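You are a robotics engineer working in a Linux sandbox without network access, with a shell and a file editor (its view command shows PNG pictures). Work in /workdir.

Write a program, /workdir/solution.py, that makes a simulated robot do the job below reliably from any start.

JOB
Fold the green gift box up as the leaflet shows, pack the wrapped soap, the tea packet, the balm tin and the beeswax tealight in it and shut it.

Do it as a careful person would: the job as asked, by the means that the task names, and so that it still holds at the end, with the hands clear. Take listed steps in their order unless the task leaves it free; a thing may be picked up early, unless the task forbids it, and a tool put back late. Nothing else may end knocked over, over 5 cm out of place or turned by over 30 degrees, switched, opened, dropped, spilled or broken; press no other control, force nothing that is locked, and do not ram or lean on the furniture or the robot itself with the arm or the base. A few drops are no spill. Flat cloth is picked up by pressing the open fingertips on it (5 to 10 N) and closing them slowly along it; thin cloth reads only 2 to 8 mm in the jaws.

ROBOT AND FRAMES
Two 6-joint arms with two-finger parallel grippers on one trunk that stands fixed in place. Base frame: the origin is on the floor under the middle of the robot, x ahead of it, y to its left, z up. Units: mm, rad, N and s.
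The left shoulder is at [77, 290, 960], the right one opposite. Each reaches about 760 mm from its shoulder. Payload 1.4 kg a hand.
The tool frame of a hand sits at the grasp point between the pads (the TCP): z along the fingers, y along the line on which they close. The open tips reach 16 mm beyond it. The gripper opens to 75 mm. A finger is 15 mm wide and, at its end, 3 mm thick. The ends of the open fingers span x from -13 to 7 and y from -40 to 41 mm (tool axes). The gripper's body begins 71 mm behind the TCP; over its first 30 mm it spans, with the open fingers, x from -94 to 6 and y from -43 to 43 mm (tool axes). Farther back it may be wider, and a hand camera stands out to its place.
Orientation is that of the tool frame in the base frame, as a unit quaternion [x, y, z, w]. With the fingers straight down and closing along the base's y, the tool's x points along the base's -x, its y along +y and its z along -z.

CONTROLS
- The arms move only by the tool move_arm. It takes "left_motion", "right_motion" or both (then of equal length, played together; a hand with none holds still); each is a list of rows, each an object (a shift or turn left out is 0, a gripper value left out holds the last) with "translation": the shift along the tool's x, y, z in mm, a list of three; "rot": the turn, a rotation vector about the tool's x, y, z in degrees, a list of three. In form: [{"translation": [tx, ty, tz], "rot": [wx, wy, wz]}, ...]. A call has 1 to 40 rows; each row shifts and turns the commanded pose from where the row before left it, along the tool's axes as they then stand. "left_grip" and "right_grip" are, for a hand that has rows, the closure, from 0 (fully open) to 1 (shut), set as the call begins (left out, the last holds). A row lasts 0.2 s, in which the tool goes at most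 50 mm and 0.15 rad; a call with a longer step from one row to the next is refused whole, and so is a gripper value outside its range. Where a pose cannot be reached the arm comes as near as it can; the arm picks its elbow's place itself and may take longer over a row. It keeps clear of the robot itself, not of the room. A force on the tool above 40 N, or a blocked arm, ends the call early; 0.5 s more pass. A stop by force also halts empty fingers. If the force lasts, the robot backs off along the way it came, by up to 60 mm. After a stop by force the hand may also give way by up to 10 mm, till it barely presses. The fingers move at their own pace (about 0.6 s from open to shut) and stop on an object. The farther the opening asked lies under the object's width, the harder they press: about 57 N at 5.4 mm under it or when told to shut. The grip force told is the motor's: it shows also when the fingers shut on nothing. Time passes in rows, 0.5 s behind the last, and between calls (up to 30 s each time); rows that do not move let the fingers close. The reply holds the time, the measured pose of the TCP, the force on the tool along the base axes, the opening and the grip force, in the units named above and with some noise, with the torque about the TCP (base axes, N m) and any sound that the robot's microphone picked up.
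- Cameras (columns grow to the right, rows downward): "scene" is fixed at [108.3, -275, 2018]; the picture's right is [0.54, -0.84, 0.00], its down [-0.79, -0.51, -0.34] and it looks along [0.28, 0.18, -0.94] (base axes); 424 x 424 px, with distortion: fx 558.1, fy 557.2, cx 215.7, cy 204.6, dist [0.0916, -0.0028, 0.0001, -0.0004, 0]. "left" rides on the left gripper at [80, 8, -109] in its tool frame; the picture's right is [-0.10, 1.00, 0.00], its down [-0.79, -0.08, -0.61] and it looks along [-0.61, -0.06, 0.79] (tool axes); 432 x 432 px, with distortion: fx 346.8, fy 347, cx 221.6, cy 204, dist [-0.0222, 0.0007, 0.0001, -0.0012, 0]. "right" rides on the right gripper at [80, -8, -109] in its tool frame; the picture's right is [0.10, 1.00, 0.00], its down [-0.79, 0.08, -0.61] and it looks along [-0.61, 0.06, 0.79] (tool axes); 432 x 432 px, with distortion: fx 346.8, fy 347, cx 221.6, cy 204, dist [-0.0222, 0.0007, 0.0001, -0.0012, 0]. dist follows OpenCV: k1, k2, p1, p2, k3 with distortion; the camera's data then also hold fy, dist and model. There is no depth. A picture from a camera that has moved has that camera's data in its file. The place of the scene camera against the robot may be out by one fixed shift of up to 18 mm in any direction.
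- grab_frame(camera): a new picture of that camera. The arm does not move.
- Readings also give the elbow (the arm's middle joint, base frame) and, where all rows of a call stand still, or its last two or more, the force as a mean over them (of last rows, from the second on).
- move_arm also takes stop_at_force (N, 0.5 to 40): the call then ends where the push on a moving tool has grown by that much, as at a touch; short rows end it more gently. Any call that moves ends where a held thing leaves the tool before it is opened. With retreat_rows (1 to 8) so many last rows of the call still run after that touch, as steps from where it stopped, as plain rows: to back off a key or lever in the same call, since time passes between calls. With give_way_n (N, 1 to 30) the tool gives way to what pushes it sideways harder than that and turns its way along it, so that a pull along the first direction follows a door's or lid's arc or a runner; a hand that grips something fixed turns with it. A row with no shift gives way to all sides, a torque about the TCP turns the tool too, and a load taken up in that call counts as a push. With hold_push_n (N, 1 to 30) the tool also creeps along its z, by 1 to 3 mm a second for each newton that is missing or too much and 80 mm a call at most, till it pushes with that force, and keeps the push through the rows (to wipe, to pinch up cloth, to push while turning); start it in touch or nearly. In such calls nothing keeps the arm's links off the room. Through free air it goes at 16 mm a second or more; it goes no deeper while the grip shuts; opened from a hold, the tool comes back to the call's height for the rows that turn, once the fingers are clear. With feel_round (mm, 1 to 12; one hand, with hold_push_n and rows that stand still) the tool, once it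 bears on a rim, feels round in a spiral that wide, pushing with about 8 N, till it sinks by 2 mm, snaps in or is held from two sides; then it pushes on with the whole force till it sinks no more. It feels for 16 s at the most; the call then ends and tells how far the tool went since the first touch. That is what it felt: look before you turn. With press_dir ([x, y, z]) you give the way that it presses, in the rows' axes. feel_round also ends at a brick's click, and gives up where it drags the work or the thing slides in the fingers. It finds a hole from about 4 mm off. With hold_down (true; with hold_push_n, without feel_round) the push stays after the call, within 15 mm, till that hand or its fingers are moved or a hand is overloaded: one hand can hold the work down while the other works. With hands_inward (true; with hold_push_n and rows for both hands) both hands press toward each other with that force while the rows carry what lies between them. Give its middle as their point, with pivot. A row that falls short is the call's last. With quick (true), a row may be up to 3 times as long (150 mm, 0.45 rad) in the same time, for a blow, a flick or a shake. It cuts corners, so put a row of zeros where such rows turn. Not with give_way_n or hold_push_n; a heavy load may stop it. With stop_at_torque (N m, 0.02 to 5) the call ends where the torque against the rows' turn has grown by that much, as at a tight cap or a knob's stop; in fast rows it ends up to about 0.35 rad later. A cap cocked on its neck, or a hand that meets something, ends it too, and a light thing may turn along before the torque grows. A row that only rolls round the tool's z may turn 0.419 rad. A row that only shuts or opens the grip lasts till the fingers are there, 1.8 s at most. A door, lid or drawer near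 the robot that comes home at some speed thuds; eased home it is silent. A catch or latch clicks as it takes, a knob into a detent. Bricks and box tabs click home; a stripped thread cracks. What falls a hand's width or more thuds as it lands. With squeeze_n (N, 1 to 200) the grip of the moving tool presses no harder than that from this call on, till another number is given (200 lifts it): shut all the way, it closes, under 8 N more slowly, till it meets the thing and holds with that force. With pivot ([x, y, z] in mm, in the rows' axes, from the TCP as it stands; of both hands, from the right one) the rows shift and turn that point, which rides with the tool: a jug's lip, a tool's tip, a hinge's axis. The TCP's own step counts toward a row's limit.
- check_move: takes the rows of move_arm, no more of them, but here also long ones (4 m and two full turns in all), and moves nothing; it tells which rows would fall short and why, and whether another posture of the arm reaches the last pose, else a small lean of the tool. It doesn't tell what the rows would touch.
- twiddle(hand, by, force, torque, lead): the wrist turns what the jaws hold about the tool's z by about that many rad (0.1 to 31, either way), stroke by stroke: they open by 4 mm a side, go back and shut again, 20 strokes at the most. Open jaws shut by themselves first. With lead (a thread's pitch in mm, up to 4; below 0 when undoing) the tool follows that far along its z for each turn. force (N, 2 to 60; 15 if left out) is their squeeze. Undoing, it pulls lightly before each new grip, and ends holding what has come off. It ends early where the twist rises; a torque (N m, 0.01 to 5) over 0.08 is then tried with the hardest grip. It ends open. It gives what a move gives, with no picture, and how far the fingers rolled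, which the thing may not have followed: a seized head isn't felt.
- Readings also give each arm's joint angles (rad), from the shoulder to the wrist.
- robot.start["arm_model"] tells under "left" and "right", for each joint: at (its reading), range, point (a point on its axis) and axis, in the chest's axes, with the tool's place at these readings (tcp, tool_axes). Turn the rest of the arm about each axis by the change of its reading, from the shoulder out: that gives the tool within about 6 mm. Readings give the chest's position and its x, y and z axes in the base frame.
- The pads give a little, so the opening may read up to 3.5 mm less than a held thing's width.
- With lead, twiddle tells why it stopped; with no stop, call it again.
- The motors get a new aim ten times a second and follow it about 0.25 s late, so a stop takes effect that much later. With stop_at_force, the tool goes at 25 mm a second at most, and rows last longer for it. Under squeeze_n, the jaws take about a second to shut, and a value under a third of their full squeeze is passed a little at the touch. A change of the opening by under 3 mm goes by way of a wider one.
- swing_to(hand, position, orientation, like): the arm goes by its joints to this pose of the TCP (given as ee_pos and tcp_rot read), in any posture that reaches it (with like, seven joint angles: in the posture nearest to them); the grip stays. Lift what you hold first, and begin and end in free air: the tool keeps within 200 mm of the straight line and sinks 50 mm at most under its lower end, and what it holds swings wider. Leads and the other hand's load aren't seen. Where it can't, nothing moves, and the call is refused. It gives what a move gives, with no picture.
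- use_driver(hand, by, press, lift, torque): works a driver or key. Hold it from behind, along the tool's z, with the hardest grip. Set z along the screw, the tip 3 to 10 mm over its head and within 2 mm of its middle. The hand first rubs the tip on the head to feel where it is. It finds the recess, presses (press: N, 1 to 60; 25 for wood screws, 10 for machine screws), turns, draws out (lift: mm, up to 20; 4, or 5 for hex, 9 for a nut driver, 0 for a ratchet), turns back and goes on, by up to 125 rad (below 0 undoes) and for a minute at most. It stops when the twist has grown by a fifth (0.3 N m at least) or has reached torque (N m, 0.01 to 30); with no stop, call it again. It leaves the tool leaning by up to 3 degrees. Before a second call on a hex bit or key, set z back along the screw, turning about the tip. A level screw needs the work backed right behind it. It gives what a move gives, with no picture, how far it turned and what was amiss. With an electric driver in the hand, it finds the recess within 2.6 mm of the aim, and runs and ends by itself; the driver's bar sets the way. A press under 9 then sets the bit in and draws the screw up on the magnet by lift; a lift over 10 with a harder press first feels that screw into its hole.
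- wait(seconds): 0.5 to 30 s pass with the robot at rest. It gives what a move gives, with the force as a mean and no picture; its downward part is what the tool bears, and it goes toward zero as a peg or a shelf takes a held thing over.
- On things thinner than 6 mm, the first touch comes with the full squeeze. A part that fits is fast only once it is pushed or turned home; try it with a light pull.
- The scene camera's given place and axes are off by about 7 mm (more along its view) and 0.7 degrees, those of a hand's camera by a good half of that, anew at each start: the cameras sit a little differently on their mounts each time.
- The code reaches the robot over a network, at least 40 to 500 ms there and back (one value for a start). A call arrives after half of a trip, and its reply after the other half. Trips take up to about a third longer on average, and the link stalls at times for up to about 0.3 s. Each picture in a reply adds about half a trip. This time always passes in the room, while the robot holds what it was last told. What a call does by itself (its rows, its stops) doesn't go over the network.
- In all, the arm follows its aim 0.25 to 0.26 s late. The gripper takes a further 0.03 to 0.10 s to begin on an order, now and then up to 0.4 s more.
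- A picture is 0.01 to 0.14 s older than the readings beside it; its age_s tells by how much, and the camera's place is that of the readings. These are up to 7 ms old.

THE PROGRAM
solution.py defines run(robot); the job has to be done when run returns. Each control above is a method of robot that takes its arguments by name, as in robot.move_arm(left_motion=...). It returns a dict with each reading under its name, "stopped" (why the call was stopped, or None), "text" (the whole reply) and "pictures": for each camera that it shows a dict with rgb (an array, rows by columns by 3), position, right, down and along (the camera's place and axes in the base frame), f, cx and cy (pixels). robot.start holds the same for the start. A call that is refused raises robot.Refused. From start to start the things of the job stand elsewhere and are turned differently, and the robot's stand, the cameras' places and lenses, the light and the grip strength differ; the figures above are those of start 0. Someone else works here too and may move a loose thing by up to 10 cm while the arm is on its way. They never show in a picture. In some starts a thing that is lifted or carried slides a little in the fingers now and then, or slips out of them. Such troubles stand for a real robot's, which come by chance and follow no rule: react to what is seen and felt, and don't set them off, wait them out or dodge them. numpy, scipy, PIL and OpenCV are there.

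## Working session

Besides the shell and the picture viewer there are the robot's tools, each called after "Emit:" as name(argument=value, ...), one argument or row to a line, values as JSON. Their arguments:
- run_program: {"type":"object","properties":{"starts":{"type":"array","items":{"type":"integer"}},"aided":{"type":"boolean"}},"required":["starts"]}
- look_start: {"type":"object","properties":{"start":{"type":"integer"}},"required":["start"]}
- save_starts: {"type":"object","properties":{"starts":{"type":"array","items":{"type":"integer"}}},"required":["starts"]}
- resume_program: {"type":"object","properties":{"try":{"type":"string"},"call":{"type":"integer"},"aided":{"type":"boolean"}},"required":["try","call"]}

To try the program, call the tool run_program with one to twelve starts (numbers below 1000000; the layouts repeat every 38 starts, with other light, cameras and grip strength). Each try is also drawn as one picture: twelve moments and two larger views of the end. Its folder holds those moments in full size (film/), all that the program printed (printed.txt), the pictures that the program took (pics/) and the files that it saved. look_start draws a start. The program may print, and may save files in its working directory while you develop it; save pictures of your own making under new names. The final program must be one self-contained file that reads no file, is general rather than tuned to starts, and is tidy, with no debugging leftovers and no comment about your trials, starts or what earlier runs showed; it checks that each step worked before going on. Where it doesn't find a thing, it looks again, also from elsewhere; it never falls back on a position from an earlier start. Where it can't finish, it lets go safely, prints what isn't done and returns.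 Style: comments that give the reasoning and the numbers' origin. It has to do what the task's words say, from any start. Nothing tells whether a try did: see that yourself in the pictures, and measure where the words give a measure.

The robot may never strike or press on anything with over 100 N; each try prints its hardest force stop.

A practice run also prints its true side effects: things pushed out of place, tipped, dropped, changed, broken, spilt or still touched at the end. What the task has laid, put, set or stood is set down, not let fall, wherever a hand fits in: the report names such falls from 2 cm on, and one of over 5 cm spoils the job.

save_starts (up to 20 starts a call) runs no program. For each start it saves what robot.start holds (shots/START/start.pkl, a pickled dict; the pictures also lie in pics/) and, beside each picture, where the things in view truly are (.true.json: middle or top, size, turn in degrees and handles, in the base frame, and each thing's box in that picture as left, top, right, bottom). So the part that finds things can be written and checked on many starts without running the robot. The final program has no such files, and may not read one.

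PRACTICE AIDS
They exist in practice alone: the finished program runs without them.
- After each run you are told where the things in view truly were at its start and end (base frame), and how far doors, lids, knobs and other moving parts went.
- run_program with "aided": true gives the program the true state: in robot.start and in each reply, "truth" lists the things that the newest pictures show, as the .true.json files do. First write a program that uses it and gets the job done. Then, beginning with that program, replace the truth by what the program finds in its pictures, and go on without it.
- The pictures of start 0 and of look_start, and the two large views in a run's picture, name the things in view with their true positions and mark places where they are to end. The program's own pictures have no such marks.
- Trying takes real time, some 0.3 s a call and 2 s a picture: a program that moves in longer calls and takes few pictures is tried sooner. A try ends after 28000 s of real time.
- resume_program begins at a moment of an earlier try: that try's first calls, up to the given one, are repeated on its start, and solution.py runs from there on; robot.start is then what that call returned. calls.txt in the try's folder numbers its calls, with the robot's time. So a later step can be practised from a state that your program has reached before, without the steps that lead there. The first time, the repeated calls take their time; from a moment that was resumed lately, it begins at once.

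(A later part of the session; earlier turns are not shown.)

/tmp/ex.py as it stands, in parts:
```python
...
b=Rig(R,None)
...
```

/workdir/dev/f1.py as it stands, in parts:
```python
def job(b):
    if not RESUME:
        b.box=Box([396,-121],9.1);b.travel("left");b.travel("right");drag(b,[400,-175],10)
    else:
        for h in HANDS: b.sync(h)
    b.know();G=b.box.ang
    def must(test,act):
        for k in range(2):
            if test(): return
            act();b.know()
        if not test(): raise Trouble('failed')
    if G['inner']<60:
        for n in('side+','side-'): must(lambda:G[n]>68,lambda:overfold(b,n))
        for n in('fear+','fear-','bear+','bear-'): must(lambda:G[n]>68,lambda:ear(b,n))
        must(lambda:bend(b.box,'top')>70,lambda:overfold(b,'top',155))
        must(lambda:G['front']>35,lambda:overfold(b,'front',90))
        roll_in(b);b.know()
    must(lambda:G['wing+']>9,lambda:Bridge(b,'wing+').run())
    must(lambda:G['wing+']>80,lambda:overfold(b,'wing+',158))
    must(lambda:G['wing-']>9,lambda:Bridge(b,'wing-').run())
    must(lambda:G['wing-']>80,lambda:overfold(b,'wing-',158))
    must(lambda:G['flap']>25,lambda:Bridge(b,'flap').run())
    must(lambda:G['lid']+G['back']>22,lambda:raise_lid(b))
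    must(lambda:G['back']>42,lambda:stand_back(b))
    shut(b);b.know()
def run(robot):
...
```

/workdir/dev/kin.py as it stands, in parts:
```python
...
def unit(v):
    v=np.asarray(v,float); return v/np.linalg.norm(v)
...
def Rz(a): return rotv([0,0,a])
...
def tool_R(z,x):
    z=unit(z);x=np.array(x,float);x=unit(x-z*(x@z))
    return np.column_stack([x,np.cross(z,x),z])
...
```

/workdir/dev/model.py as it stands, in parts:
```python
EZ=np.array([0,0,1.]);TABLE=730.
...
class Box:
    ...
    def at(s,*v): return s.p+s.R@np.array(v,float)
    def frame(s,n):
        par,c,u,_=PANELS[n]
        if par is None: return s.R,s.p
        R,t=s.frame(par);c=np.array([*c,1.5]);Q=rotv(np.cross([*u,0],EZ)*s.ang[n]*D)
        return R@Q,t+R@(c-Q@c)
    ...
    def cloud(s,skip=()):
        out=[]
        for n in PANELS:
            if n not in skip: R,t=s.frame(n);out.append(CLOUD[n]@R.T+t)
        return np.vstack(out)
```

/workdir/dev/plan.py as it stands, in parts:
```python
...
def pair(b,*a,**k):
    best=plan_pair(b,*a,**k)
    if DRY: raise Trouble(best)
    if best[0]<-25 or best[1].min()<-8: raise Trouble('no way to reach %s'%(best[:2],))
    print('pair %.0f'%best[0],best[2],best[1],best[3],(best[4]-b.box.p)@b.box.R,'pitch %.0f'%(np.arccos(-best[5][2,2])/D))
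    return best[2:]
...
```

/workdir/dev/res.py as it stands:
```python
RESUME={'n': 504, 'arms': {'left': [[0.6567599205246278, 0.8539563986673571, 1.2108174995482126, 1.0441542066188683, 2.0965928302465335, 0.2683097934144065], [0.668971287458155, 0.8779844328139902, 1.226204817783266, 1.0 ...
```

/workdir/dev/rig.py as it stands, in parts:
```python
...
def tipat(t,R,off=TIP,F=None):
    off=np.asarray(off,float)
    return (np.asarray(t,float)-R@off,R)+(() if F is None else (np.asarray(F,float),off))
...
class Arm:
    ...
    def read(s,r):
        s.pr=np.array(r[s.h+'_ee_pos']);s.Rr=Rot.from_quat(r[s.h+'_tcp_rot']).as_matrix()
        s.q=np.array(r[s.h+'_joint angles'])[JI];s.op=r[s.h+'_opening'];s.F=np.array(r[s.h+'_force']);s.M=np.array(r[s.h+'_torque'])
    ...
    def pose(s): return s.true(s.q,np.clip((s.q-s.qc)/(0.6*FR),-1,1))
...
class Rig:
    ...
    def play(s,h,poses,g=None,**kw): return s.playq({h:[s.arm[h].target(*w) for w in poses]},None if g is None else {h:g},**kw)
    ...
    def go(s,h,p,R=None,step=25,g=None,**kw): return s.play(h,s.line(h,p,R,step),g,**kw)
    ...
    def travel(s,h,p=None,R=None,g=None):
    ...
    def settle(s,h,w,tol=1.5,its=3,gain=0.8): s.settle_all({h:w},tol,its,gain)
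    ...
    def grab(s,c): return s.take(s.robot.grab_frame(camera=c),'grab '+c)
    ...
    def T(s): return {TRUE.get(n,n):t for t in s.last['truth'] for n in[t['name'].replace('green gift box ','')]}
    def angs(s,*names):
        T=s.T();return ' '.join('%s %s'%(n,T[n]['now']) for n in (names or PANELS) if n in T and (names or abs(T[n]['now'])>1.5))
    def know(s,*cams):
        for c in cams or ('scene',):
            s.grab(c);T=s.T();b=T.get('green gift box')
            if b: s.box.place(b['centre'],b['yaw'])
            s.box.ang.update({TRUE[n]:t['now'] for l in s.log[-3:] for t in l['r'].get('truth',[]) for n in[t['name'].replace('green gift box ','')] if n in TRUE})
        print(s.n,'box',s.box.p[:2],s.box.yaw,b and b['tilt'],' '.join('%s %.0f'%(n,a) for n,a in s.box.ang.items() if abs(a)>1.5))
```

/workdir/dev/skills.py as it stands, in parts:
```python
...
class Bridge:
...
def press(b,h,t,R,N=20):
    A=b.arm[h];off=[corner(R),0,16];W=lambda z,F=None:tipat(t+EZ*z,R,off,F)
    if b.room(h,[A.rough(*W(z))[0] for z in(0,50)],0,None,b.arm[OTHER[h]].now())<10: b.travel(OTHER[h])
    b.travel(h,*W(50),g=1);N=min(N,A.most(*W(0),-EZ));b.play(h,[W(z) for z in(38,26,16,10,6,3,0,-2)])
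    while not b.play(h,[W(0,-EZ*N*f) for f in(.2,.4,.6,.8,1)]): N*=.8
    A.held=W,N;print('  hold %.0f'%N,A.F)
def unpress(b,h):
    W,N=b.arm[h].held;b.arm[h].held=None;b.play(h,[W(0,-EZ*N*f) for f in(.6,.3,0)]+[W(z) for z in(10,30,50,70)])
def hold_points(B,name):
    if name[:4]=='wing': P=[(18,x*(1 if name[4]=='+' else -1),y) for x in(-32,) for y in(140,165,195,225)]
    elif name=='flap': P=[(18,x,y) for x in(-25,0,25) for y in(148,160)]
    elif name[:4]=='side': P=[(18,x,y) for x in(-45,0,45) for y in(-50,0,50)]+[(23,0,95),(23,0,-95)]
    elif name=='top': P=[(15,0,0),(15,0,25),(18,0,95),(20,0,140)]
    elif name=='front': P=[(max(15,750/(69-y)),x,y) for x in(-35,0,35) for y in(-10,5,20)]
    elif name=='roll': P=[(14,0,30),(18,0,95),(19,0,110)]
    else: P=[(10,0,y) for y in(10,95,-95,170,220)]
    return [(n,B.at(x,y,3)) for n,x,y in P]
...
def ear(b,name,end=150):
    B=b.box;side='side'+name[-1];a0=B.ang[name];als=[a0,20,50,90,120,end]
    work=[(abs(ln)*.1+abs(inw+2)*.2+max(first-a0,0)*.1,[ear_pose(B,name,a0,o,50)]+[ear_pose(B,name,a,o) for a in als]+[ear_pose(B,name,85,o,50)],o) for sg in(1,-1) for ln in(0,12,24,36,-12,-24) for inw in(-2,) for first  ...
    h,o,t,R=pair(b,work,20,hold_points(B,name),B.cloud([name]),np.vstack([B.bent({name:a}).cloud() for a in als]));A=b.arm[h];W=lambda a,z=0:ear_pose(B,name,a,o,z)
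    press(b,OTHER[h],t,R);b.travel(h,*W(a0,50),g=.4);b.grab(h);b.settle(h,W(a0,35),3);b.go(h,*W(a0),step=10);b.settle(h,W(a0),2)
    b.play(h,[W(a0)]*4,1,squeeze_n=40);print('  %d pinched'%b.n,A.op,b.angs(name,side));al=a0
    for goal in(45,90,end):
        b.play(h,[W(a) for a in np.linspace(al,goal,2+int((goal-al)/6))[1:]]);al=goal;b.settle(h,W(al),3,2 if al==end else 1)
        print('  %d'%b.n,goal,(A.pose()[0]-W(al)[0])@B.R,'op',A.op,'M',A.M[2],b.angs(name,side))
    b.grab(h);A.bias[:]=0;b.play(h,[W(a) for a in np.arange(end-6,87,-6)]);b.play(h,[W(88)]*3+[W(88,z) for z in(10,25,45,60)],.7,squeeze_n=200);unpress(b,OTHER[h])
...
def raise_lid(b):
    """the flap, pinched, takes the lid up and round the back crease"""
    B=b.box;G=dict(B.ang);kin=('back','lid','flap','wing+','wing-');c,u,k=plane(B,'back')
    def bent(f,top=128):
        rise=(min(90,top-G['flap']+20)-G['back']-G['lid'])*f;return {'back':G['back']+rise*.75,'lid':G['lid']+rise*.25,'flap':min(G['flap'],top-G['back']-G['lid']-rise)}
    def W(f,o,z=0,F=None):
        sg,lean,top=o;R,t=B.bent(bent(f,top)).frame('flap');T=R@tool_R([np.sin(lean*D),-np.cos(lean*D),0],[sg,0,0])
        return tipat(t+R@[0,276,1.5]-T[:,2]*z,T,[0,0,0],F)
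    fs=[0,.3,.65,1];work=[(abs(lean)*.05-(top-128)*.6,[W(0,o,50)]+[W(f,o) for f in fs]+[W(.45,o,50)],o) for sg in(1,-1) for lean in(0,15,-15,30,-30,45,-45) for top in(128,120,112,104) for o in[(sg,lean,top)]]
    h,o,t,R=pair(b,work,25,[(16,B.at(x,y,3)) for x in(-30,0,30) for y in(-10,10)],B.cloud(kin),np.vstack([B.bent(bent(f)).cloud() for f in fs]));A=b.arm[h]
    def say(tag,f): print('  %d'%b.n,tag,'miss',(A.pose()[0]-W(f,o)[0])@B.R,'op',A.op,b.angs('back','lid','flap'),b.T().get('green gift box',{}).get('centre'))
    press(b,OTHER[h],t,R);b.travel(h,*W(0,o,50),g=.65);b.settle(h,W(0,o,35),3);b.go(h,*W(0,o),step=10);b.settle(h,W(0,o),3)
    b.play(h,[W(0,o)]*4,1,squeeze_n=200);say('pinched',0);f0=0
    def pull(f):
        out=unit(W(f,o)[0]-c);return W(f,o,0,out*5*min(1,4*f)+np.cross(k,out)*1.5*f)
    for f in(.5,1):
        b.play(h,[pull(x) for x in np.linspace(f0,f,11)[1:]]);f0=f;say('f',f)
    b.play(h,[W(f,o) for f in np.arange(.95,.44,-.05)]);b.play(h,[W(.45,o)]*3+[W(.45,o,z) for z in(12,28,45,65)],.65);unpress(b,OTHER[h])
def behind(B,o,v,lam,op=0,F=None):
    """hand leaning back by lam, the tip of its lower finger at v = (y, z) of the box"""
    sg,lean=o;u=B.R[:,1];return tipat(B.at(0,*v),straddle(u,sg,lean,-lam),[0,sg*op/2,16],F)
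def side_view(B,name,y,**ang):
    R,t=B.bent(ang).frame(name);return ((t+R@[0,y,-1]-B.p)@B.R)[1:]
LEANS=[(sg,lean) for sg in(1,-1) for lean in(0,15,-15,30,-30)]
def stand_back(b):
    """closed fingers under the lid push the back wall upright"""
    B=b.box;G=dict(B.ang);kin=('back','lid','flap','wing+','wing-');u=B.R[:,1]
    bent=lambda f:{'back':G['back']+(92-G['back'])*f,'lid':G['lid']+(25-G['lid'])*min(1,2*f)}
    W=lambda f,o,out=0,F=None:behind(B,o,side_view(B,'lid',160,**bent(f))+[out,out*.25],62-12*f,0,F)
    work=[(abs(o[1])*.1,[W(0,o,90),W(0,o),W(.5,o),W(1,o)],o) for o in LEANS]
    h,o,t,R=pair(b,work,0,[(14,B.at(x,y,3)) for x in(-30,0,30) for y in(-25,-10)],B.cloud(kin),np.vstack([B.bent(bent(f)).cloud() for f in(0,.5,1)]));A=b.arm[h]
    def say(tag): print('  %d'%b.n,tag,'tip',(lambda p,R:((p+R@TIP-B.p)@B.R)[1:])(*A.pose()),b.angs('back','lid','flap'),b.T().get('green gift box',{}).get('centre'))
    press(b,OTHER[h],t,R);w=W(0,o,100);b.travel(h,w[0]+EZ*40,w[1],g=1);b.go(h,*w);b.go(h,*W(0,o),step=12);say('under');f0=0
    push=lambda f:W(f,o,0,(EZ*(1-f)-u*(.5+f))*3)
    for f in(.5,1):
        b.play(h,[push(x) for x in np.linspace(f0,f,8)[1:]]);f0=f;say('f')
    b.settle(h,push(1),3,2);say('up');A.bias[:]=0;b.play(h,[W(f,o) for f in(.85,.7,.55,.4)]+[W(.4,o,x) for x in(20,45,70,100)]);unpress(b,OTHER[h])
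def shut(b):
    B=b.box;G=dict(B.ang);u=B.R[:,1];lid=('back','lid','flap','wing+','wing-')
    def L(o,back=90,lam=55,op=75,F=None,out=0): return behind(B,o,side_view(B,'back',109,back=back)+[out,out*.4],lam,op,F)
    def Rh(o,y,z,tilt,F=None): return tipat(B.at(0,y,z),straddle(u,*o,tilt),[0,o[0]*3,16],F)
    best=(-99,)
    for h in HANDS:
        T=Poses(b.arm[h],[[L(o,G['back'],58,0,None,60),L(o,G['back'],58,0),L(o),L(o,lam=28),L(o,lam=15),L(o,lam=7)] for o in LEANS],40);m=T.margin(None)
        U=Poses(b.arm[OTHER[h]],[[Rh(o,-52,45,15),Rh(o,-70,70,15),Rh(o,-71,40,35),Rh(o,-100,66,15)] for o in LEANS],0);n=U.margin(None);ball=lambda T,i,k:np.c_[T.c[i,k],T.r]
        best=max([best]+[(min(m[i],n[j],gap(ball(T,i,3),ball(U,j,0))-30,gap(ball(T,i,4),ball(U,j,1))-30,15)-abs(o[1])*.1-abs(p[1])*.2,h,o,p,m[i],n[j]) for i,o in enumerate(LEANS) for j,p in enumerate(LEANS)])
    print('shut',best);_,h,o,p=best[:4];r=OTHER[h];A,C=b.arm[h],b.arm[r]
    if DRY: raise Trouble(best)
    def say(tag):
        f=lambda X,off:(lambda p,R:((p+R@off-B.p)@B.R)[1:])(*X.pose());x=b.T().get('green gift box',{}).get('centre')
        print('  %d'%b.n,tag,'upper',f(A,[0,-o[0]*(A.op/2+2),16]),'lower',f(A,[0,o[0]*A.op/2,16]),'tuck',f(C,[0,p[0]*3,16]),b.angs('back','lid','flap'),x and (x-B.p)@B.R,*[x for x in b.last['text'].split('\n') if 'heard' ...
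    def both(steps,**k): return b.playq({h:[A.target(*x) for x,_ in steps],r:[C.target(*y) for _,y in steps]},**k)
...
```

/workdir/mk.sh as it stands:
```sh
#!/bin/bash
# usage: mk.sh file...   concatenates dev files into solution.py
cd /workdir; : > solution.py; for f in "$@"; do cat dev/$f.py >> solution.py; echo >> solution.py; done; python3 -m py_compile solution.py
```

Emit:
resume_program(
  try="043_start19",
  call=504,
  aided=true,
)

```text
start 19: the program ran to its end; ended at 1029 s after 31 calls; force stops 0; side effects: none; picture: runs/049_start19/film.png
truly, at the start (base frame, mm): green gift box middle [396.0, -121.0, 731.0], turned 9.0 degrees; wrapped soap middle [287.0, 224.0, 739.0], turned -91.0 degrees; green gift box inside top [395.0, -120.0, 733.0], turned 9.0 degrees; tea packet middle [340.0, 333.0, 739.0], turned -2.0 degrees; balm tin middle [415.0, 407.0, 739.0], turned -110.0 degrees; beeswax tealight middle [462.0, 180.0, 738.0], turned -125.0 degrees; green gift box left back ear middle [272.0, -47.0, 731.0], turned to 0.0 degrees (shut 90.0, open 0.0); green gift box left lid wing middle [268.0, 46.0, 731.0], turned to 0.0 degrees (shut 90.0, open 0.0); green gift box lid flap middle [354.0, 142.0, 731.0], turned to 0.0 degrees (shut 90.0, open 0.0); green gift box back wall middle [381.0, -29.0, 731.0], turned to -0.0 degrees (shut 90.0, open 0.0); green gift box lid middle [367.0, 59.0, 731.0], turned to -0.0 degrees (shut 90.0, open 0.0); green gift box left side middle [286.0, -139.0, 731.0], turned to 0.0 degrees (shut 90.0, open 0.0); green gift box right lid wing middle [466.0, 77.0, 731.0], turned to 0.0 degrees (shut 90.0, open 0.0); green gift box left front ear middle [301.0, -232.0, 731.0], turned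 to -0.0 degrees (shut 90.0, open 0.0); green gift box right back ear middle [491.0, -12.0, 731.0], turned to 0.0 degrees (shut 90.0, open 0.0); mould tube middle [302.0, 520.0, 772.0], turned -90.0 degrees
truly, at the end (base frame, mm): green gift box middle [361.0, -149.0, 731.0], turned -17.0 degrees; wrapped soap middle [287.0, 224.0, 739.0], turned -91.0 degrees; green gift box inside top [362.0, -148.0, 733.0], turned -17.0 degrees; tea packet middle [340.0, 333.0, 739.0], turned -2.0 degrees; balm tin middle [415.0, 407.0, 739.0], turned -110.0 degrees; beeswax tealight middle [462.0, 180.0, 738.0], turned -125.0 degrees; green gift box left side middle [278.0, -124.0, 756.0], turned to 88.9 degrees (shut 90.0, open 0.0); green gift box wall top middle [342.0, -212.0, 781.0], turned to 85.6 degrees (shut 90.0, open 0.0); green gift box left back ear middle [325.0, -63.0, 756.0], turned to 77.4 degrees (shut 90.0, open 0.0); green gift box inner wall middle [343.0, -209.0, 757.0], turned to 93.6 degrees (shut 90.0, open 0.0); green gift box front wall middle [341.0, -216.0, 756.0], turned to 89.4 degrees (shut 90.0, open 0.0); green gift box lid flap middle [429.0, 72.0, 822.0], turned to 48.8 degrees (shut 90.0, open 0.0); green gift box right back ear middle [438.0, -101.0, 756.0], turned to 84.7 degrees (shut 90.0, open 0.0); green gift box back wall middle [389.0, -60.0, 734.0], turned to 6.7 degrees (shut 90.0, open 0.0); green gift box right side middle [444.0, -175.0, 756.0], turned to 88.9 degrees (shut 90.0, open 0.0); green gift box left lid wing middle [333.0, 33.0, 787.0], turned to 93.3 degrees (shut 90.0, open 0.0)
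truly, parts that move: green gift box left back ear turns from 90 (shut) to 0 (open) degrees: 0 at the start, 0 to 80.2 on the way, 77.4 at the end; green gift box left lid wing turns from 90 (shut) to 0 (open) degrees: 0 at the start, 0 to 93.3 on the way, 93.3 at the end; green gift box lid flap turns from 90 (shut) to 0 (open) degrees: 0 at the start, 0 to 52.9 on the way, 48.8 at the end; green gift box back wall turns from 90 (shut) to 0 (open) degrees: -0 at the start, -0 to 24.7 on the way, 6.7 at the end; green gift box lid turns from 90 (shut) to 0 (open) degrees: -0 at the start, -0.1 to 57.6 on the way, 23.9 at the end; green gift box left side turns from 90 (shut) to 0 (open) degrees: 0 at the start, 0 to 90.1 on the way, 88.9 at the end; green gift box right lid wing turns from 90 (shut) to 0 (open) degrees: 0 at the start, 0 to 96.4 on the way, 96.4 at the end; green gift box left front ear turns from 90 (shut) to 0 (open) degrees: -0 at the start, -0 to -0 on the way, -0 at the end
sync left [ 0.5  0.4  1.5 12.8 -1.3  0.4]
sync right [ 1.3 -0.   1.   0.9 -1.4  0.3]
507 box [ 361. -152.] -18.0 0 front 89 top 85 inner 94 flap 53 side+ 89 fear+ 90 bear+ 85 wing+ 96 side- 90 fear- 90 bear- 76 wing- 93
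pair 2 left [17.6 17.8 14.9] (-1, 30, 112) [  0. -10.   3.] pitch 25
  hold 20 [ 1.2 -1.4 12.6]
  515 pinched miss [1.8 1.2 1. ] op 1.8 lid 0.7 flap 51.5 [361.0, -152.0, 731.0]
  516 f miss [-1.3 -0.5 -0.6] op 1.8 back 18.3 lid 25.8 flap 46.8 [361.0, -150.0, 732.0]
  517 f miss [ 1.4  2.4 -5.1] op 1.8 back 24.7 lid 57.6 flap 24.1 [361.0, -150.0, 737.0]
521 box [ 361. -149.] -17.0 0 front 89 top 86 inner 94 back 7 flap 48 side+ 89 fear+ 90 bear+ 85 wing+ 96 side- 89 fear- 90 bear- 77 wing- 93
pair -3 left [44.  14.7 20.9] (-1, 30, 104) [-30.  10.   3.] pitch 18
  hold 19 [ 0.6  0.3 15.2]
  529 pinched miss [1.6 0.9 2.4] op 0.0 back 4.2 lid 17.8 flap 48.7 [361.0, -149.0, 731.0]
  530 f miss [13.5  8.5 17.8] op 0.0 back 6.7 lid 23.9 flap 48.8 [361.0, -149.0, 731.0]
  531 f miss [ 9.2 -4.4 23.7] op 0.0 back 6.7 flap 48.8 [361.0, -149.0, 731.0]
535 box [ 361. -149.] -17.0 0 front 89 top 86 inner 94 back 7 flap 49 side+ 89 fear+ 90 bear+ 85 wing+ 96 side- 89 fear- 90 bear- 77 wing- 93
TROUBLE failed
```

View /workdir/runs/049_start19/film.png

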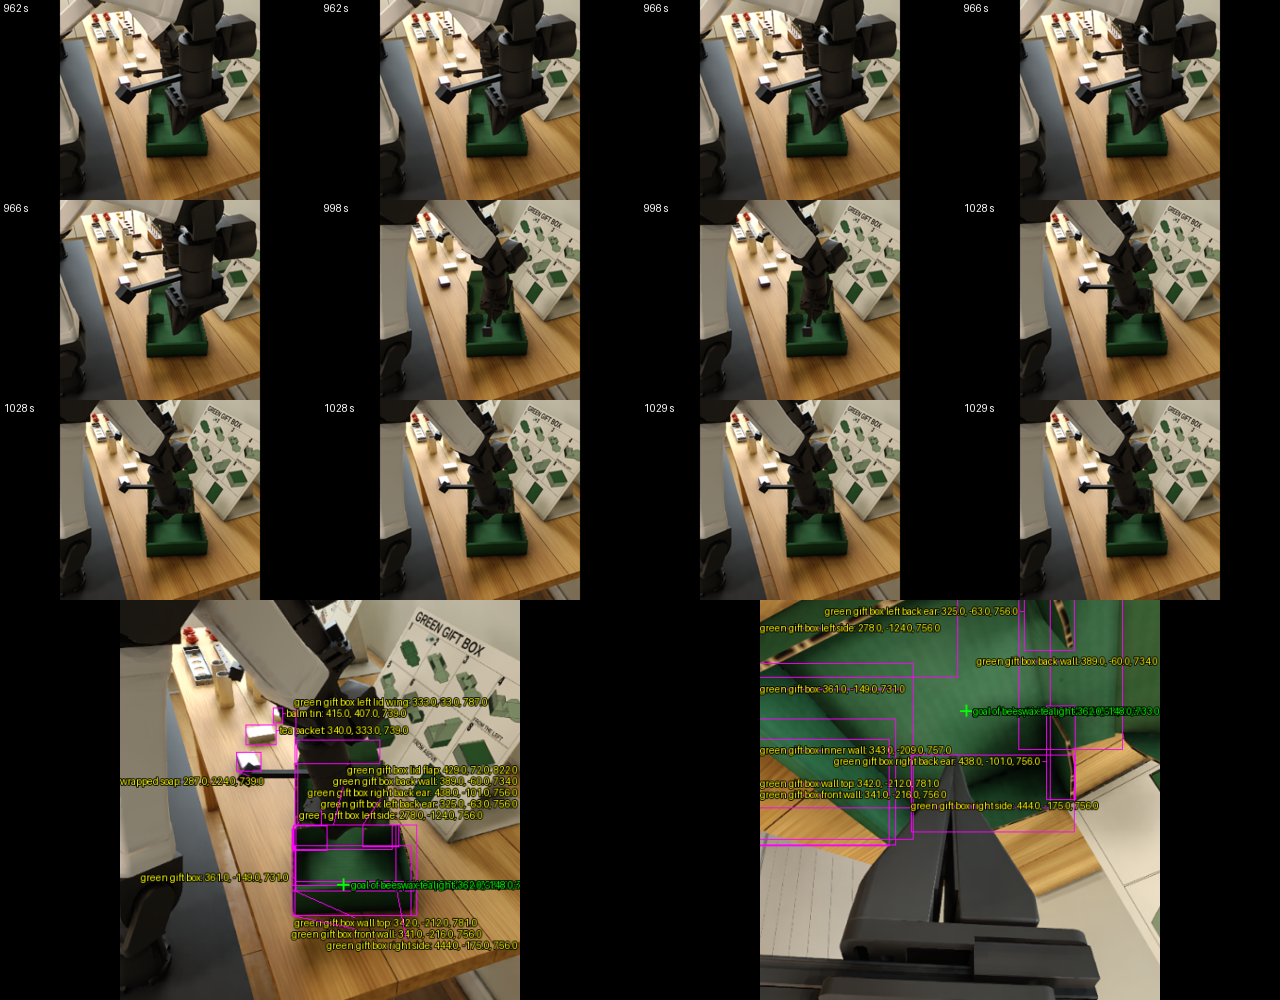

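```bash
cd /workdir; cat res.py; tail -34 runs/049_start19/calls.txt | cut -c1-150
```

```text
import sys,pickle
if len(sys.argv)<2: open('/workdir/dev/res.py','w').write('RESUME=None\n');sys.exit()
exec(open('/workdir/dev/kin.py').read());import cv2;exec(open('/workdir/dev/model.py').read())
L=pickle.load(open(f'/workdir/runs/{sys.argv[1]}/log.pkl','rb'));n=int(sys.argv[2])
i=[k for k,l in enumerate(L) if l['n']==n][0];l=L[i];p,yaw,ang=l['box']
for m in L[max(0,i-3):i+2]:
    if m['n']<=n or m['tag'].startswith('grab'):
        for t in m['r'].get('truth',[]):
            k=t['name'].replace('green gift box ','')
            if k in TRUE: ang[TRUE[k]]=t['now']
            if t['name']=='green gift box': p,yaw=t['centre'],t['yaw']
ang.update(eval(sys.argv[3]) if len(sys.argv)>3 else {})
open('/workdir/dev/res.py','w').write('RESUME=%r\n'%dict(n=n,arms=l['arms'],box=(p,float(yaw),{k:float(v) for k,v in ang.items()})))
pickle.dump(l['r'],open('/tmp/resume.pkl','wb'));print(l['tag'],p,yaw,{k:round(v) for k,v in ang.items() if abs(v)>2})
502 960.8 s move_arm
503 962.2 s move_arm
504 964.2 s move_arm
505 965.2 s swing_to
506 966.2 s swing_to
507 966.4 s grab_frame
508 970.5 s move_arm
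509 972.9 s move_arm
510 974.7 s move_arm
511 978.1 s move_arm
512 979.5 s move_arm
513 980.6 s move_arm
514 982.2 s move_arm
515 984.0 s move_arm
516 986.8 s move_arm
517 989.9 s move_arm
518 992.9 s move_arm
519 995.3 s move_arm
520 997.5 s move_arm
521 997.7 s grab_frame
522 1002.4 s move_arm
523 1004.8 s move_arm
524 1006.5 s move_arm
525 1008.7 s move_arm
526 1009.9 s move_arm
527 1011.1 s move_arm
528 1012.6 s move_arm
529 1014.5 s move_arm
530 1017.2 s move_arm
531 1020.1 s move_arm
532 1023.1 s move_arm
533 1025.8 s move_arm
534 1028.0 s move_arm
535 1028.3 s grab_frame
```

```bash
cd /workdir; python3 - <<'E'
import re
s=open('dev/f1.py').read()
s=s.replace("act();b.know()","act();b.travel('left');b.travel('right');b.know()")
open('dev/f1.py','w').write(s)
E
python3 res.py 049_start19 520 "{'lid':24,'back':7}"; ./mk.sh kin cam cal0 res model rig plan skills f1; python3 /tmp/fake.py 19 | grep -v "^  [0-9]" | tail
```

```text
move [361.0, -149.0, 731.0] -17.0 {'front': 89, 'top': 86, 'inner': 94, 'back': 7, 'lid': 24, 'flap': 48, 'side+': 89, 'fear+': 90, 'bear+': 85, 'wing+': 96, 'side-': 89, 'fear-': 90, 'bear-': 77, 'wing-': 93}
sync left [ 0.4  0.   1.1 -0.5  1.1 -0.1]
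sync right [ 1.3  0.3  0.6 -0.2  0.6  0.1]
pair -5 left [ 8.4 -3.  13.4] (1, 0) [-30. -25.   3.] pitch 25
  hold 17 [-1.2  1.2 -2. ]
shut (np.float64(5.544043703438261), 'left', (1, -30), (1, 30), np.float64(16.263208775873636), np.float64(14.54404370343826))
calls 31 cpu 2
```

Emit:
resume_program(
  try="049_start19",
  call=520,
  aided=true,
)

```text
start 19: the program ran to its end; ended at 1068 s after 34 calls; force stops 0; side effects: none; picture: runs/050_start19/film.png
truly, at the start (base frame, mm): green gift box middle [396.0, -121.0, 731.0], turned 9.0 degrees; wrapped soap middle [287.0, 224.0, 739.0], turned -91.0 degrees; green gift box inside top [395.0, -120.0, 733.0], turned 9.0 degrees; tea packet middle [340.0, 333.0, 739.0], turned -2.0 degrees; balm tin middle [415.0, 407.0, 739.0], turned -110.0 degrees; beeswax tealight middle [462.0, 180.0, 738.0], turned -125.0 degrees; green gift box left back ear middle [272.0, -47.0, 731.0], turned to 0.0 degrees (shut 90.0, open 0.0); green gift box left lid wing middle [268.0, 46.0, 731.0], turned to 0.0 degrees (shut 90.0, open 0.0); green gift box lid flap middle [354.0, 142.0, 731.0], turned to 0.0 degrees (shut 90.0, open 0.0); green gift box back wall middle [381.0, -29.0, 731.0], turned to -0.0 degrees (shut 90.0, open 0.0); green gift box lid middle [367.0, 59.0, 731.0], turned to -0.0 degrees (shut 90.0, open 0.0); green gift box left side middle [286.0, -139.0, 731.0], turned to 0.0 degrees (shut 90.0, open 0.0); green gift box right lid wing middle [466.0, 77.0, 731.0], turned to 0.0 degrees (shut 90.0, open 0.0); green gift box left front ear middle [301.0, -232.0, 731.0], turned to -0.0 degrees (shut 90.0, open 0.0); green gift box right back ear middle [491.0, -12.0, 731.0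], turned to 0.0 degrees (shut 90.0, open 0.0); mould tube middle [302.0, 520.0, 772.0], turned -90.0 degrees
truly, at the end (base frame, mm): green gift box middle [329.0, -258.0, 731.0], turned -27.0 degrees; wrapped soap middle [287.0, 224.0, 739.0], turned -91.0 degrees; green gift box inside top [330.0, -257.0, 733.0], turned -27.0 degrees; tea packet middle [340.0, 333.0, 739.0], turned -2.0 degrees; balm tin middle [415.0, 407.0, 739.0], turned -110.0 degrees; beeswax tealight middle [462.0, 180.0, 738.0], turned -125.0 degrees; green gift box wall top middle [299.0, -317.0, 780.0], turned to 93.2 degrees (shut 90.0, open 0.0); green gift box front wall middle [297.0, -320.0, 756.0], turned to 89.4 degrees (shut 90.0, open 0.0); green gift box inner wall middle [301.0, -314.0, 756.0], turned to 85.9 degrees (shut 90.0, open 0.0); green gift box left side middle [252.0, -219.0, 756.0], turned to 89.5 degrees (shut 90.0, open 0.0); green gift box right side middle [406.0, -298.0, 756.0], turned to 89.6 degrees (shut 90.0, open 0.0); green gift box lid flap middle [401.0, -118.0, 882.0], turned to 47.9 degrees (shut 90.0, open 0.0); green gift box left back ear middle [307.0, -170.0, 756.0], turned to 83.0 degrees (shut 90.0, open 0.0); green gift box right back ear middle [412.0, -225.0, 756.0], turned to 87.0 degrees (shut 90.0, open 0.0); green gift box left lid wing middle [314.0, -110.0, 815.0], turned to 93.4 degrees (shut 90.0, open 0.0); green gift box right lid wing middle [457.0, -183.0, 815.0], turned to 96.7 degrees (shut 90.0, open 0.0)
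truly, parts that move: green gift box left back ear turns from 90 (shut) to 0 (open) degrees: 0 at the start, 0 to 150.3 on the way, 83 at the end; green gift box left lid wing turns from 90 (shut) to 0 (open) degrees: 0 at the start, 0 to 112.9 on the way, 93.4 at the end; green gift box lid flap turns from 90 (shut) to 0 (open) degrees: 0 at the start, 0 to 52.9 on the way, 47.9 at the end; green gift box back wall turns from 90 (shut) to 0 (open) degrees: -0 at the start, -0 to 44.2 on the way, 17 at the end; green gift box lid turns from 90 (shut) to 0 (open) degrees: -0 at the start, -0.1 to 98.4 on the way, 50 at the end; green gift box left side turns from 90 (shut) to 0 (open) degrees: 0 at the start, 0 to 90.1 on the way, 89.5 at the end; green gift box right lid wing turns from 90 (shut) to 0 (open) degrees: 0 at the start, 0 to 112.4 on the way, 96.7 at the end; green gift box left front ear turns from 90 (shut) to 0 (open) degrees: -0 at the start, -0 to -0 on the way, -0 at the end
sync left [-2.2  1.4 -0.1  0.2 -1.2 -0.7]
sync right [ 0.6 -1.6 -1.5  3.2 -0.8  0.6]
523 box [ 361. -149.] -17.0 0 front 89 top 86 inner 94 back 7 lid 24 flap 48 side+ 89 fear+ 90 bear+ 85 wing+ 96 side- 89 fear- 90 bear- 77 wing- 93
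pair -5 left [ 8.6 -3.  13.4] (1, 0) [-30. -25.   3.] pitch 25
  hold 17 [ 1.9  1.9 13.9]
528 STOPPED stopped in row 2 (left hand): the arm was blocked; the commanded pose is now the measured one
  529 under tip [154.8  28.8] back 7.3 lid 25.5 flap 48.2 [353.0, -174.0, 731.0]
  530 f tip [107.9  85.9] back 15.0 lid 56.9 flap 48.2 [352.0, -179.0, 733.0]
  531 f tip [36.4 97.6] back 14.9 lid 71.4 flap 48.2 [331.0, -231.0, 732.0]
  533 up tip [44.9 88.9] back 13.9 lid 58.8 flap 48.2 [328.0, -240.0, 731.0]
travel left tight -4
538 box [ 327. -240.] -19.0 0 front 89 top 93 inner 86 back 6 lid 37 flap 48 side+ 90 fear+ 90 bear+ 84 wing+ 96 side- 90 fear- 90 bear- 77 wing- 93
pair -3 left [14.6 -0.6 17.8] (1, 0) [-30. -10.   3.] pitch 32
  hold 15 [1.2 1.5 7.2]
  545 under tip [148.6  40.9] back 6.9 lid 40.6 flap 48.3 [326.0, -243.0, 731.0]
  546 f tip [107.8  87. ] back 14.3 lid 81.6 flap 48.3 [326.0, -243.0, 731.0]
  547 f tip [74.3 97.1] back 18.1 lid 88.2 flap 48.3 [329.0, -259.0, 731.0]
  549 up tip [33.3 98.6] back 34.8 lid 98.4 flap 47.9 [329.0, -259.0, 731.0]
554 box [ 329. -258.] -27.0 0 front 89 top 93 inner 86 back 17 lid 50 flap 48 side+ 90 fear+ 90 bear+ 87 wing+ 97 side- 90 fear- 90 bear- 83 wing- 93
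TROUBLE failed
```

```bash
cd /workdir; python3 - <<'E'
s=open('dev/skills.py').read()
a=s.index("    def bent(f,top=128):");b=s.index("def behind(")
s=s[:a]+'''    def bent(f,top=128):
        back=G['back']+(88-G['back'])*f;lid=G['lid']+(18-G['lid'])*min(1,3*f);return {'back':back,'lid':lid,'flap':min(G['flap'],top-back-lid)}
    def W(f,o,z=0,F=None):
        sg,lean,top,e=o;R,t=B.bent(bent(f,top)).frame('flap');T=R@tool_R([np.sin(lean*D),-np.cos(lean*D),0],[sg,0,0])
        return tipat(t+R@[e,276,1.5]-T[:,2]*z,T,[0,0,0],F)
    fs=[0,.3,.65,1];work=[(abs(lean)*.05-(top-120)*.3+abs(e)*.05,[W(0,o,50)]+[W(f,o) for f in fs]+[W(.55,o,50)],o) for sg in(1,-1) for lean in(0,15,-15,30,-30,45,-45) for top in(120,112,104) for e in(0,-25,25) for o in[(sg,lean,top,e)]]
    h,o,t,R=pair(b,work,25,[((8*138+250)/(69+y)*1.5,B.at(x,y,3)) for x in(-25,0,25) for y in(25,35,45)],B.cloud(kin),np.vstack([B.bent(bent(f)).cloud() for f in fs]),lambda o,ts:np.abs((ts-B.p)@B.R[:,0]-o[3])*.15);A=b.arm[h]
    def say(tag,f): print('  %d'%b.n,tag,'miss',(A.pose()[0]-W(f,o)[0])@B.R,'op',A.op,b.angs('back','lid','flap'),b.T().get('green gift box',{}).get('centre'))
    press(b,OTHER[h],t,R,24);b.travel(h,*W(0,o,50),g=.65);b.settle(h,W(0,o,35),3);b.go(h,*W(0,o),step=10);b.settle(h,W(0,o),3)
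    b.play(h,[W(0,o)]*4,1,squeeze_n=200);say('pinched',0);f0=0
    def pull(f,T=9):
        out=unit(W(f,o)[0]-c);return W(f,o,0,out*T*min(1,6*f)+np.cross(k,out)*1.5*f)
    for f in(.25,.5,.75,1):
        b.play(h,[pull(x) for x in np.linspace(f0,f,7)[1:]]);f0=f;say('f',f)
    b.grab('scene');say('top',1)
    b.play(h,[pull(f,9*max(0,f-.7)/.3) for f in np.arange(.95,.54,-.05)]);b.play(h,[W(.55,o)]*3+[W(.55,o,z) for z in(12,28,45,65)],.65);unpress(b,OTHER[h])
'''+s[b:]
open('dev/skills.py','w').write(s)
s=open('dev/f1.py').read()
s=s.replace("    must(lambda:G['lid']+G['back']>22,lambda:raise_lid(b))\n    must(lambda:G['back']>42,lambda:stand_back(b))\n","    must(lambda:G['back']>35,lambda:raise_lid(b))\n")
open('dev/f1.py','w').write(s)
E
python3 res.py 043_start19 504; ./mk.sh kin cam cal0 res model rig plan skills f1; python3 /tmp/fake.py 19 | grep -v "^  [0-9]" | tail; cat /tmp/fake.py; cat dev/fakex.py; cat dev/kin.py
```

```text
move [361.0, -152.0, 732.0] -18.0 {'front': 89, 'top': 85, 'inner': 94, 'flap': 53, 'side+': 89, 'fear+': 90, 'bear+': 85, 'wing+': 96, 'side-': 90, 'fear-': 90, 'bear-': 76, 'wing-': 93}
sync left [-1.6 -0.1  0.8 -0.1 -1.3 -1.6]
sync right [ 1.   0.7 -0.5  1.7  0.6  1. ]
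TROUBLE no way to reach (np.float64(-29.669686295467514), array([14. , -9.3, -9.3]))
calls 0 cpu 1
# dry run: checks reach and clearances only
import sys,pickle,glob,json,time
import numpy as np
from scipy.spatial.transform import Rotation as Rot
src=open('/workdir/solution.py').read();G={};exec(src,G)
st=int(sys.argv[1]);d=pickle.load(open(f'/workdir/shots/{st}/start.pkl','rb'))
if G.get('RESUME'): d=pickle.load(open('/tmp/resume.pkl','rb'))
d['truth']=[];d['stopped']=None;d['text']=''
P={h:G['fk'](h,np.array(G['RESUME']['arms'][h][0]) if G.get('RESUME') else np.array(d[h+'_joint angles'])[G['JI']]) for h in('left','right')};N=[0];rig=[]
class R:
    start=d
    class Refused(Exception): pass
    def move_arm(s,**k):
        N[0]+=1;b=rig[0]
        for h in P:
            if h+'_grip' in k: d[h+'_opening']=max(75*(1-k[h+'_grip']),60 if k.get('squeeze_n',200)<30 else 0)
            if h+'_motion' in k:
                q=b.arm[h].qd;qq=np.zeros(7);qq[G['JI']]=q;d[h+'_joint angles']=qq.tolist();p,Rm=G['fk'](h,q);d[h+'_ee_pos']=p.tolist();d[h+'_tcp_rot']=Rot.from_matrix(Rm).as_quat().tolist()
                for r in k[h+'_motion']: assert np.linalg.norm(r['translation'])<=50 and np.linalg.norm(r['rot'])*G['D']<=0.15
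        return d
    def grab_frame(s,**k): return d
    def swing_to(s,**k): return d
    def wait(s,**k): return d
Rig=G['Rig'];i0=Rig.__init__
def init(s,*a,**k): i0(s,*a,**k);rig.append(s)
Rig.__init__=init;Rig.save=lambda s:None;Rig.know=lambda *a:None;Rig.settle_all=lambda *a,**k:None
def after(f,fn):
    g=G[f]
    def w(b,n=None,*a,**k):
        r=g(b,n,*a,**k) if n else g(b,*a,**k);fn(b.box.ang,n);return r
    G[f]=w
after('overfold',lambda a,n:a.update({n:47 if n=='front' else 86,**({'fear'+n[-1]:-20,'bear'+n[-1]:-20} if n[0]=='s' else {})}));after('ear',lambda a,n:a.update({n:88}))
exec(open('/workdir/dev/fakex.py').read())
t=time.time();G['run'](R());print('calls',N[0],'cpu %.0f'%(time.time()-t))
r0=G['Bridge'].run
def br(s,*a,**k): r0(s,*a,**k);s.b.box.ang[s.name]=51;return True
G['Bridge'].run=br
after('raise_lid',lambda a,n:a.update({'back':25,'lid':8}))
after('stand_back',lambda a,n:a.update({'back':51,'lid':12}))
import numpy as np
from scipy.spatial.transform import Rotation as Rot

def unit(v):
    v=np.asarray(v,float); return v/np.linalg.norm(v)
def rotv(v):
    v=np.asarray(v,float); a=np.linalg.norm(v)
    if a<1e-12: return np.eye(3)
    x,y,z=v/a
    K=np.array([[0,-z,y],[z,0,-x],[-y,x,0]])
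    return np.eye(3)+np.sin(a)*K+(1-np.cos(a))*K@K
def Rx(a): return rotv([a,0,0])
def Ry(a): return rotv([0,a,0])
def Rz(a): return rotv([0,0,a])
def logR(R): return Rot.from_matrix(R).as_rotvec()
def ortho(M):
    u,_,v=np.linalg.svd(M); return u@v
def tool_R(z,x):
    z=unit(z);x=np.array(x,float);x=unit(x-z*(x@z))
    return np.column_stack([x,np.cross(z,x),z])
D=np.pi/180
JI=[0,1,3,4,5,6]
SIDE={'left':1.0,'right':-1.0}
QMIN=np.array([-2.583,-1.536,0.24,-1.536,0.035,-2.059]);QMAX=np.array([3.019,2.059,3.054,1.536,3.107,2.059])
L1,L2,A2=264.0,np.hypot(245,60),np.arctan2(245,60)-np.pi/2
def fk(hand,q,full=False):
    s=SIDE[hand]
    b=np.array([60,300*s,960.]);R0=Rz(-s*q[0]);y=R0[:,1]
    d=lambda a:R0@np.array([np.sin(a),0,np.cos(a)])
    p1=b+20*R0[:,0];p2=p1+L1*d(q[1]);p3=p2+L2*d(q[1]+q[2]+A2)
    a=q[1]+q[2]+q[3];w=p3+74*d(a)
    R=R0@Ry(a);ax5=-s*R[:,0]
    R=R@Rx(-s*(q[4]-np.pi/2));ax6=-s*R[:,2]
    R=R@Rz(-s*q[5])
    p=w+R@[44,0,166.3]
    if full: return p,R,np.array([b,p1,p2,p3,w,w]),np.array([[0,0,-s],y,y,y,ax5,ax6])
    return p,R
def jac(hand,q):
    p,R,P,A=fk(hand,q,True)
    return np.vstack([np.cross(A,p-P).T,A.T])
def ik(hand,p,R):
    """returns q, margin (rad; negative when out of reach)"""
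    s=SIDE[hand]
    w=np.asarray(p)-R@[44,0,166.3]-[60,300*s,960.]
    yaw=np.arctan2(w[1],w[0]);M=Rz(-yaw)@R
    z=M[:,2];e=np.arcsin(np.clip(-z[1],-1,1));a=np.arctan2(z[0],z[2])%(2*np.pi)
    N=Rx(-e)@Ry(-a)@M;roll=np.arctan2(N[1,0],N[0,0])
    r=np.hypot(w[0],w[1])-20-74*np.sin(a);h=w[2]-74*np.cos(a)
    L=np.hypot(r,h);c=(L*L-L1*L1-L2*L2)/(2*L1*L2)
    el=np.arccos(np.clip(c,-1,1))
    q1=np.arctan2(r,h)-np.arctan2(L2*np.sin(el),L1+L2*np.cos(el))
    q=np.array([-s*yaw,q1,el-A2,a-q1-el+A2,np.pi/2-s*e,-s*roll])
    m=min((q-QMIN).min(),(QMAX-q).min())
    m=min(m,(512-L)/100)
    return q,m
```

```bash
cd /workdir; cat /tmp/ex2.py
```

```text
import sys
exec(open('/tmp/ex.py').read().split("if __name__")[0])
t=time.time()
for x in eval(sys.argv[1]):
    for yaw in(-90,-60,-35,35,60,90):
        print(x,'%3d'%yaw,' | '.join(' '.join(s(ev(n,np.array([x,y])-(Rz(yaw*D)@[0,190,0])[:2],yaw)) for n in('wing+','wing-')) for y in(-100,0,100)),'%.0f'%(time.time()-t),flush=True)
```

```bash
cd /workdir; cat /tmp/ex.py; cat > /tmp/ex3.py <<'E'
import sys
exec(open('/tmp/ex.py').read().split("if __name__")[0])
ang={'front': 89, 'top': 85, 'inner': 94, 'flap': 53, 'side+': 89, 'fear+': 90, 'bear+': 85, 'wing+': 96, 'side-': 90, 'fear-': 90, 'bear-': 76, 'wing-': 93}
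def e2(f,x,y,yaw,a={}):
    b.box=Box([x,y],yaw,{**ang,**a})
    try: f(b)
    except Trouble as e: return e.args[0]
for x in eval(sys.argv[1]):
    for yaw in(-90,-60,-30,0,30,60,90):
        print(x,'%3d'%yaw,' | '.join('%4.0f'%e2(raise_lid,*(np.array([x,y])-(Rz(yaw*D)@[0,60,0])[:2]),yaw)[0] for y in(-100,0,100)),flush=True)
E
(python3 /tmp/ex3.py "[380]" > /tmp/o1 2>&1 & python3 /tmp/ex3.py "[460]" > /tmp/o2 2>&1; wait); cat /tmp/o1 /tmp/o2
```

```text
import sys,pickle,time
G={};exec(open('/workdir/solution.py').read(),G);globals().update(G);G['DRY']=True;G['RESUME']=None
class R: start=pickle.load(open('/workdir/shots/19/start.pkl','rb'))
b=Rig(R,None)
S={'side+':86,'side-':86};E={**S,'fear+':85,'fear-':85,'bear+':85,'bear-':85};F={**E,'front':90,'top':90,'inner':90}
OPS={'side+':({},lambda:overfold(b,'side+',150)),'side-':({'side+':86},lambda:overfold(b,'side-',150)),
 **{n:(S,lambda n=n:ear(b,n)) for n in('fear+','fear-','bear+','bear-')},'top':(E,lambda:overfold(b,'top',155)),'front':({**E,'top':88},lambda:overfold(b,'front',90)),'roll':({**E,'top':71,'front':51},lambda:roll_in(b)),
 'wing+':(F,lambda:overfold(b,'wing+',158)),'wing-':({**F,'wing+':90},lambda:overfold(b,'wing-',158)),'flap':({**F,'wing+':90,'wing-':90},lambda:overfold(b,'flap',170))}
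def ev(n,xy,yaw):
    b.box=Box(xy,yaw,OPS[n][0])
    try: OPS[n][1]()
    except Trouble as e: return e.args[0]
def s(r): return '%4.0f%s'%(r[0],r[2][0] if len(r)>1 else ' ')
if __name__=='__main__':
    t=time.time()
    for x in(350,400,470):
        for yaw in(-35,-15,0,15,35):
            print(x,'%3d'%yaw,' | '.join(' '.join(s(ev(n,np.array([x,y])-(Rz(yaw*D)@[0,190,0])[:2],yaw)) for n in('wing+','wing-','flap')) for y in(-80,0,80)),'%.0f'%(time.time()-t),flush=True)
380 -90  -99 |  -99 |  -99
380 -60  -23 |  -20 |  -99
380 -30  -27 |  -30 |  -29
380   0  -99 |  -37 |  -29
380  30  -99 |  -99 |  -99
380  60  -99 |  -99 |  -99
380  90  -99 |  -99 |  -99
460 -90  -99 |  -99 |  -99
460 -60  -99 |  -99 |  -99
460 -30  -25 |  -27 |  -23
460   0  -99 |  -30 |  -30
460  30  -64 |  -47 |  -99
460  60  -99 |  -99 |  -99
460  90  -99 |  -99 |  -99
```

```bash
cd /workdir; python3 - <<'E'
s=open('dev/skills.py').read()
s=s.replace("als=[a0,20,50,90,120,end]","als=np.linspace(a0,end,6)")
s=s.replace("    for goal in(45,90,end):\n        b.play(h,[W(a) for a in np.linspace(al,goal","    for goal in(45,90,end):\n        if goal<al+10: continue\n        b.play(h,[W(a) for a in np.linspace(al,goal")
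a=s.index("def stand_back(b):");b=s.index("def shut(b):")
s=s[:a]+'''def stand_back(b):
    """closed fingers lift the lid by its flap, go under it and push the back wall upright"""
    B=b.box;G=dict(B.ang);kin=('back','lid','flap','wing+','wing-');u=B.R[:,1];flat=G['back']+G['lid']<14
    G0={'back':10,'lid':8} if flat else G
    bent=lambda f:{'back':G0['back']+(93-G0['back'])*f,'lid':G0['lid']+(20-G0['lid'])*min(1,2*f)}
    lifted=lambda f:{'back':G['back']+(32-G['back'])*f,'lid':G['lid']+(20-G['lid'])*f}
    W=lambda f,o,out=0,F=None:behind(B,o,side_view(B,'lid',165-25*min(1,2*f),**bent(f))+[out,out*.1],62-10*f,0,F)
    E=lambda f,o,out=0,F=None:behind(B,o,side_view(B,'flap',256,**lifted(f))+[out,0],55,0,F)
    work=[(abs(o[1])*.1,[W(0,o,90),W(0,o),W(.5,o),W(1,o)]+([E(0,o,40),E(1,o)] if flat else []),o) for o in LEANS]
    h,o,t,R=pair(b,work,0,[(1100/(69+y),B.at(x,y,3)) for x in(-20,0,20) for y in(-20,-5,10)],B.cloud(kin),np.vstack([B.bent(bent(f)).cloud() for f in(0,.5,1)]));A=b.arm[h]
    def say(tag): print('  %d'%b.n,tag,'tip',(lambda p,R:((p+R@TIP-B.p)@B.R)[1:])(*A.pose()),b.angs('back','lid','flap','bear+','bear-'),b.T().get('green gift box',{}).get('centre'))
    press(b,OTHER[h],t,R)
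    if flat:
        w=E(0,o,45);b.travel(h,w[0]+EZ*50,w[1],g=1);b.go(h,*w,step=12);b.settle(h,E(0,o,40),2.5);b.go(h,*E(0,o),step=8);say('flap')
        def up(f):
            a=52*f*D;return E(f,o,0,-(u*np.cos(a)+EZ*np.sin(a))*3.5+(EZ*np.cos(a)-u*np.sin(a))*1.5*min(1,4*f))
        for fs in(np.linspace(0,.5,8),np.linspace(.5,1,7)):
            b.play(h,[up(f) for f in fs]);say('lift')
        b.play(h,[up(f) for f in(.85,.7,.55,.45)]+[E(.4,o,x) for x in(10,25,45)]);say('let go');b.go(h,*W(0,o,125),step=12)
    else:
        w=W(0,o,160);b.travel(h,w[0]+EZ*40,w[1],g=1);b.go(h,*w)
    b.grab('scene');say('behind');b.go(h,*W(0,o,70),step=12);b.play(h,[W(.25*k,o,70*(1-k)+30*k*(1-k)) for k in np.linspace(0,1,9)]);say('under');f0=.25
    push=lambda f:W(f,o,0,(EZ*(1-f)-u*(.3+f))*3)
    for f in(.5,.75,1):
        b.play(h,[push(x) for x in np.linspace(f0,f,5)[1:]]);f0=f;say('f')
    b.settle(h,push(1),3,2);say('up');A.bias[:]=0;b.play(h,[W(f,o) for f in(.85,.7,.55,.45)]+[W(.4,o,x) for x in(20,45,70,100)]);unpress(b,OTHER[h])
'''+s[b:]
open('dev/skills.py','w').write(s)
s=open('dev/f1.py').read()
s=s.replace("    must(lambda:G['back']>35,lambda:raise_lid(b))\n","    for n in('bear-','bear+'): must(lambda:G[n]>84,lambda:ear(b,n,165))\n    must(lambda:G['back']>35,lambda:stand_back(b))\n")
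open('dev/f1.py','w').write(s)
E
./mk.sh kin cam cal0 res model rig plan skills f1; python3 /tmp/fake.py 19 | grep -v "^  [0-9]" | tail
```

```text
sync left [-1.6 -0.1  0.8 -0.1 -1.3 -1.6]
sync right [ 1.   0.7 -0.5  1.7  0.6  1. ]
pair 6 left [ 8.8 15.2  9.4] (-1, -12, -2, -30) [ -0. -95.   3.] pitch 10
  hold 20 [2.1 0.  1. ]
pair -6 left [-4.5 -3.5  8.6] (1, 0) [-20.  -5.   3.] pitch 18
  hold 20 [2.1 0.  1. ]
shut (6.0, 'left', (1, -30), (1, 30), np.float64(16.263208775873636), np.float64(15.936457676818987))
calls 51 cpu 3
```

```bash
cd /workdir; python3 - <<'E'
s=open('dev/skills.py').read()
s=s.replace("else: P=[(10,0,y) for y in(10,95,-95,170,220)]","else: P=[(10,0,y) for y in(10,95,-95 if B.ang['front']<5 else -25,170,220)]")
open('dev/skills.py','w').write(s)
E
./mk.sh kin cam cal0 res model rig plan skills f1; python3 /tmp/fake.py 19 | grep -v "^  [0-9]" | tail
```

```text
sync left [-1.6 -0.1  0.8 -0.1 -1.3 -1.6]
sync right [ 1.   0.7 -0.5  1.7  0.6  1. ]
TROUBLE no way to reach (np.float64(-17.35802921041378), array([  4.3,  16.1, -12.2]))
calls 0 cpu 1
```

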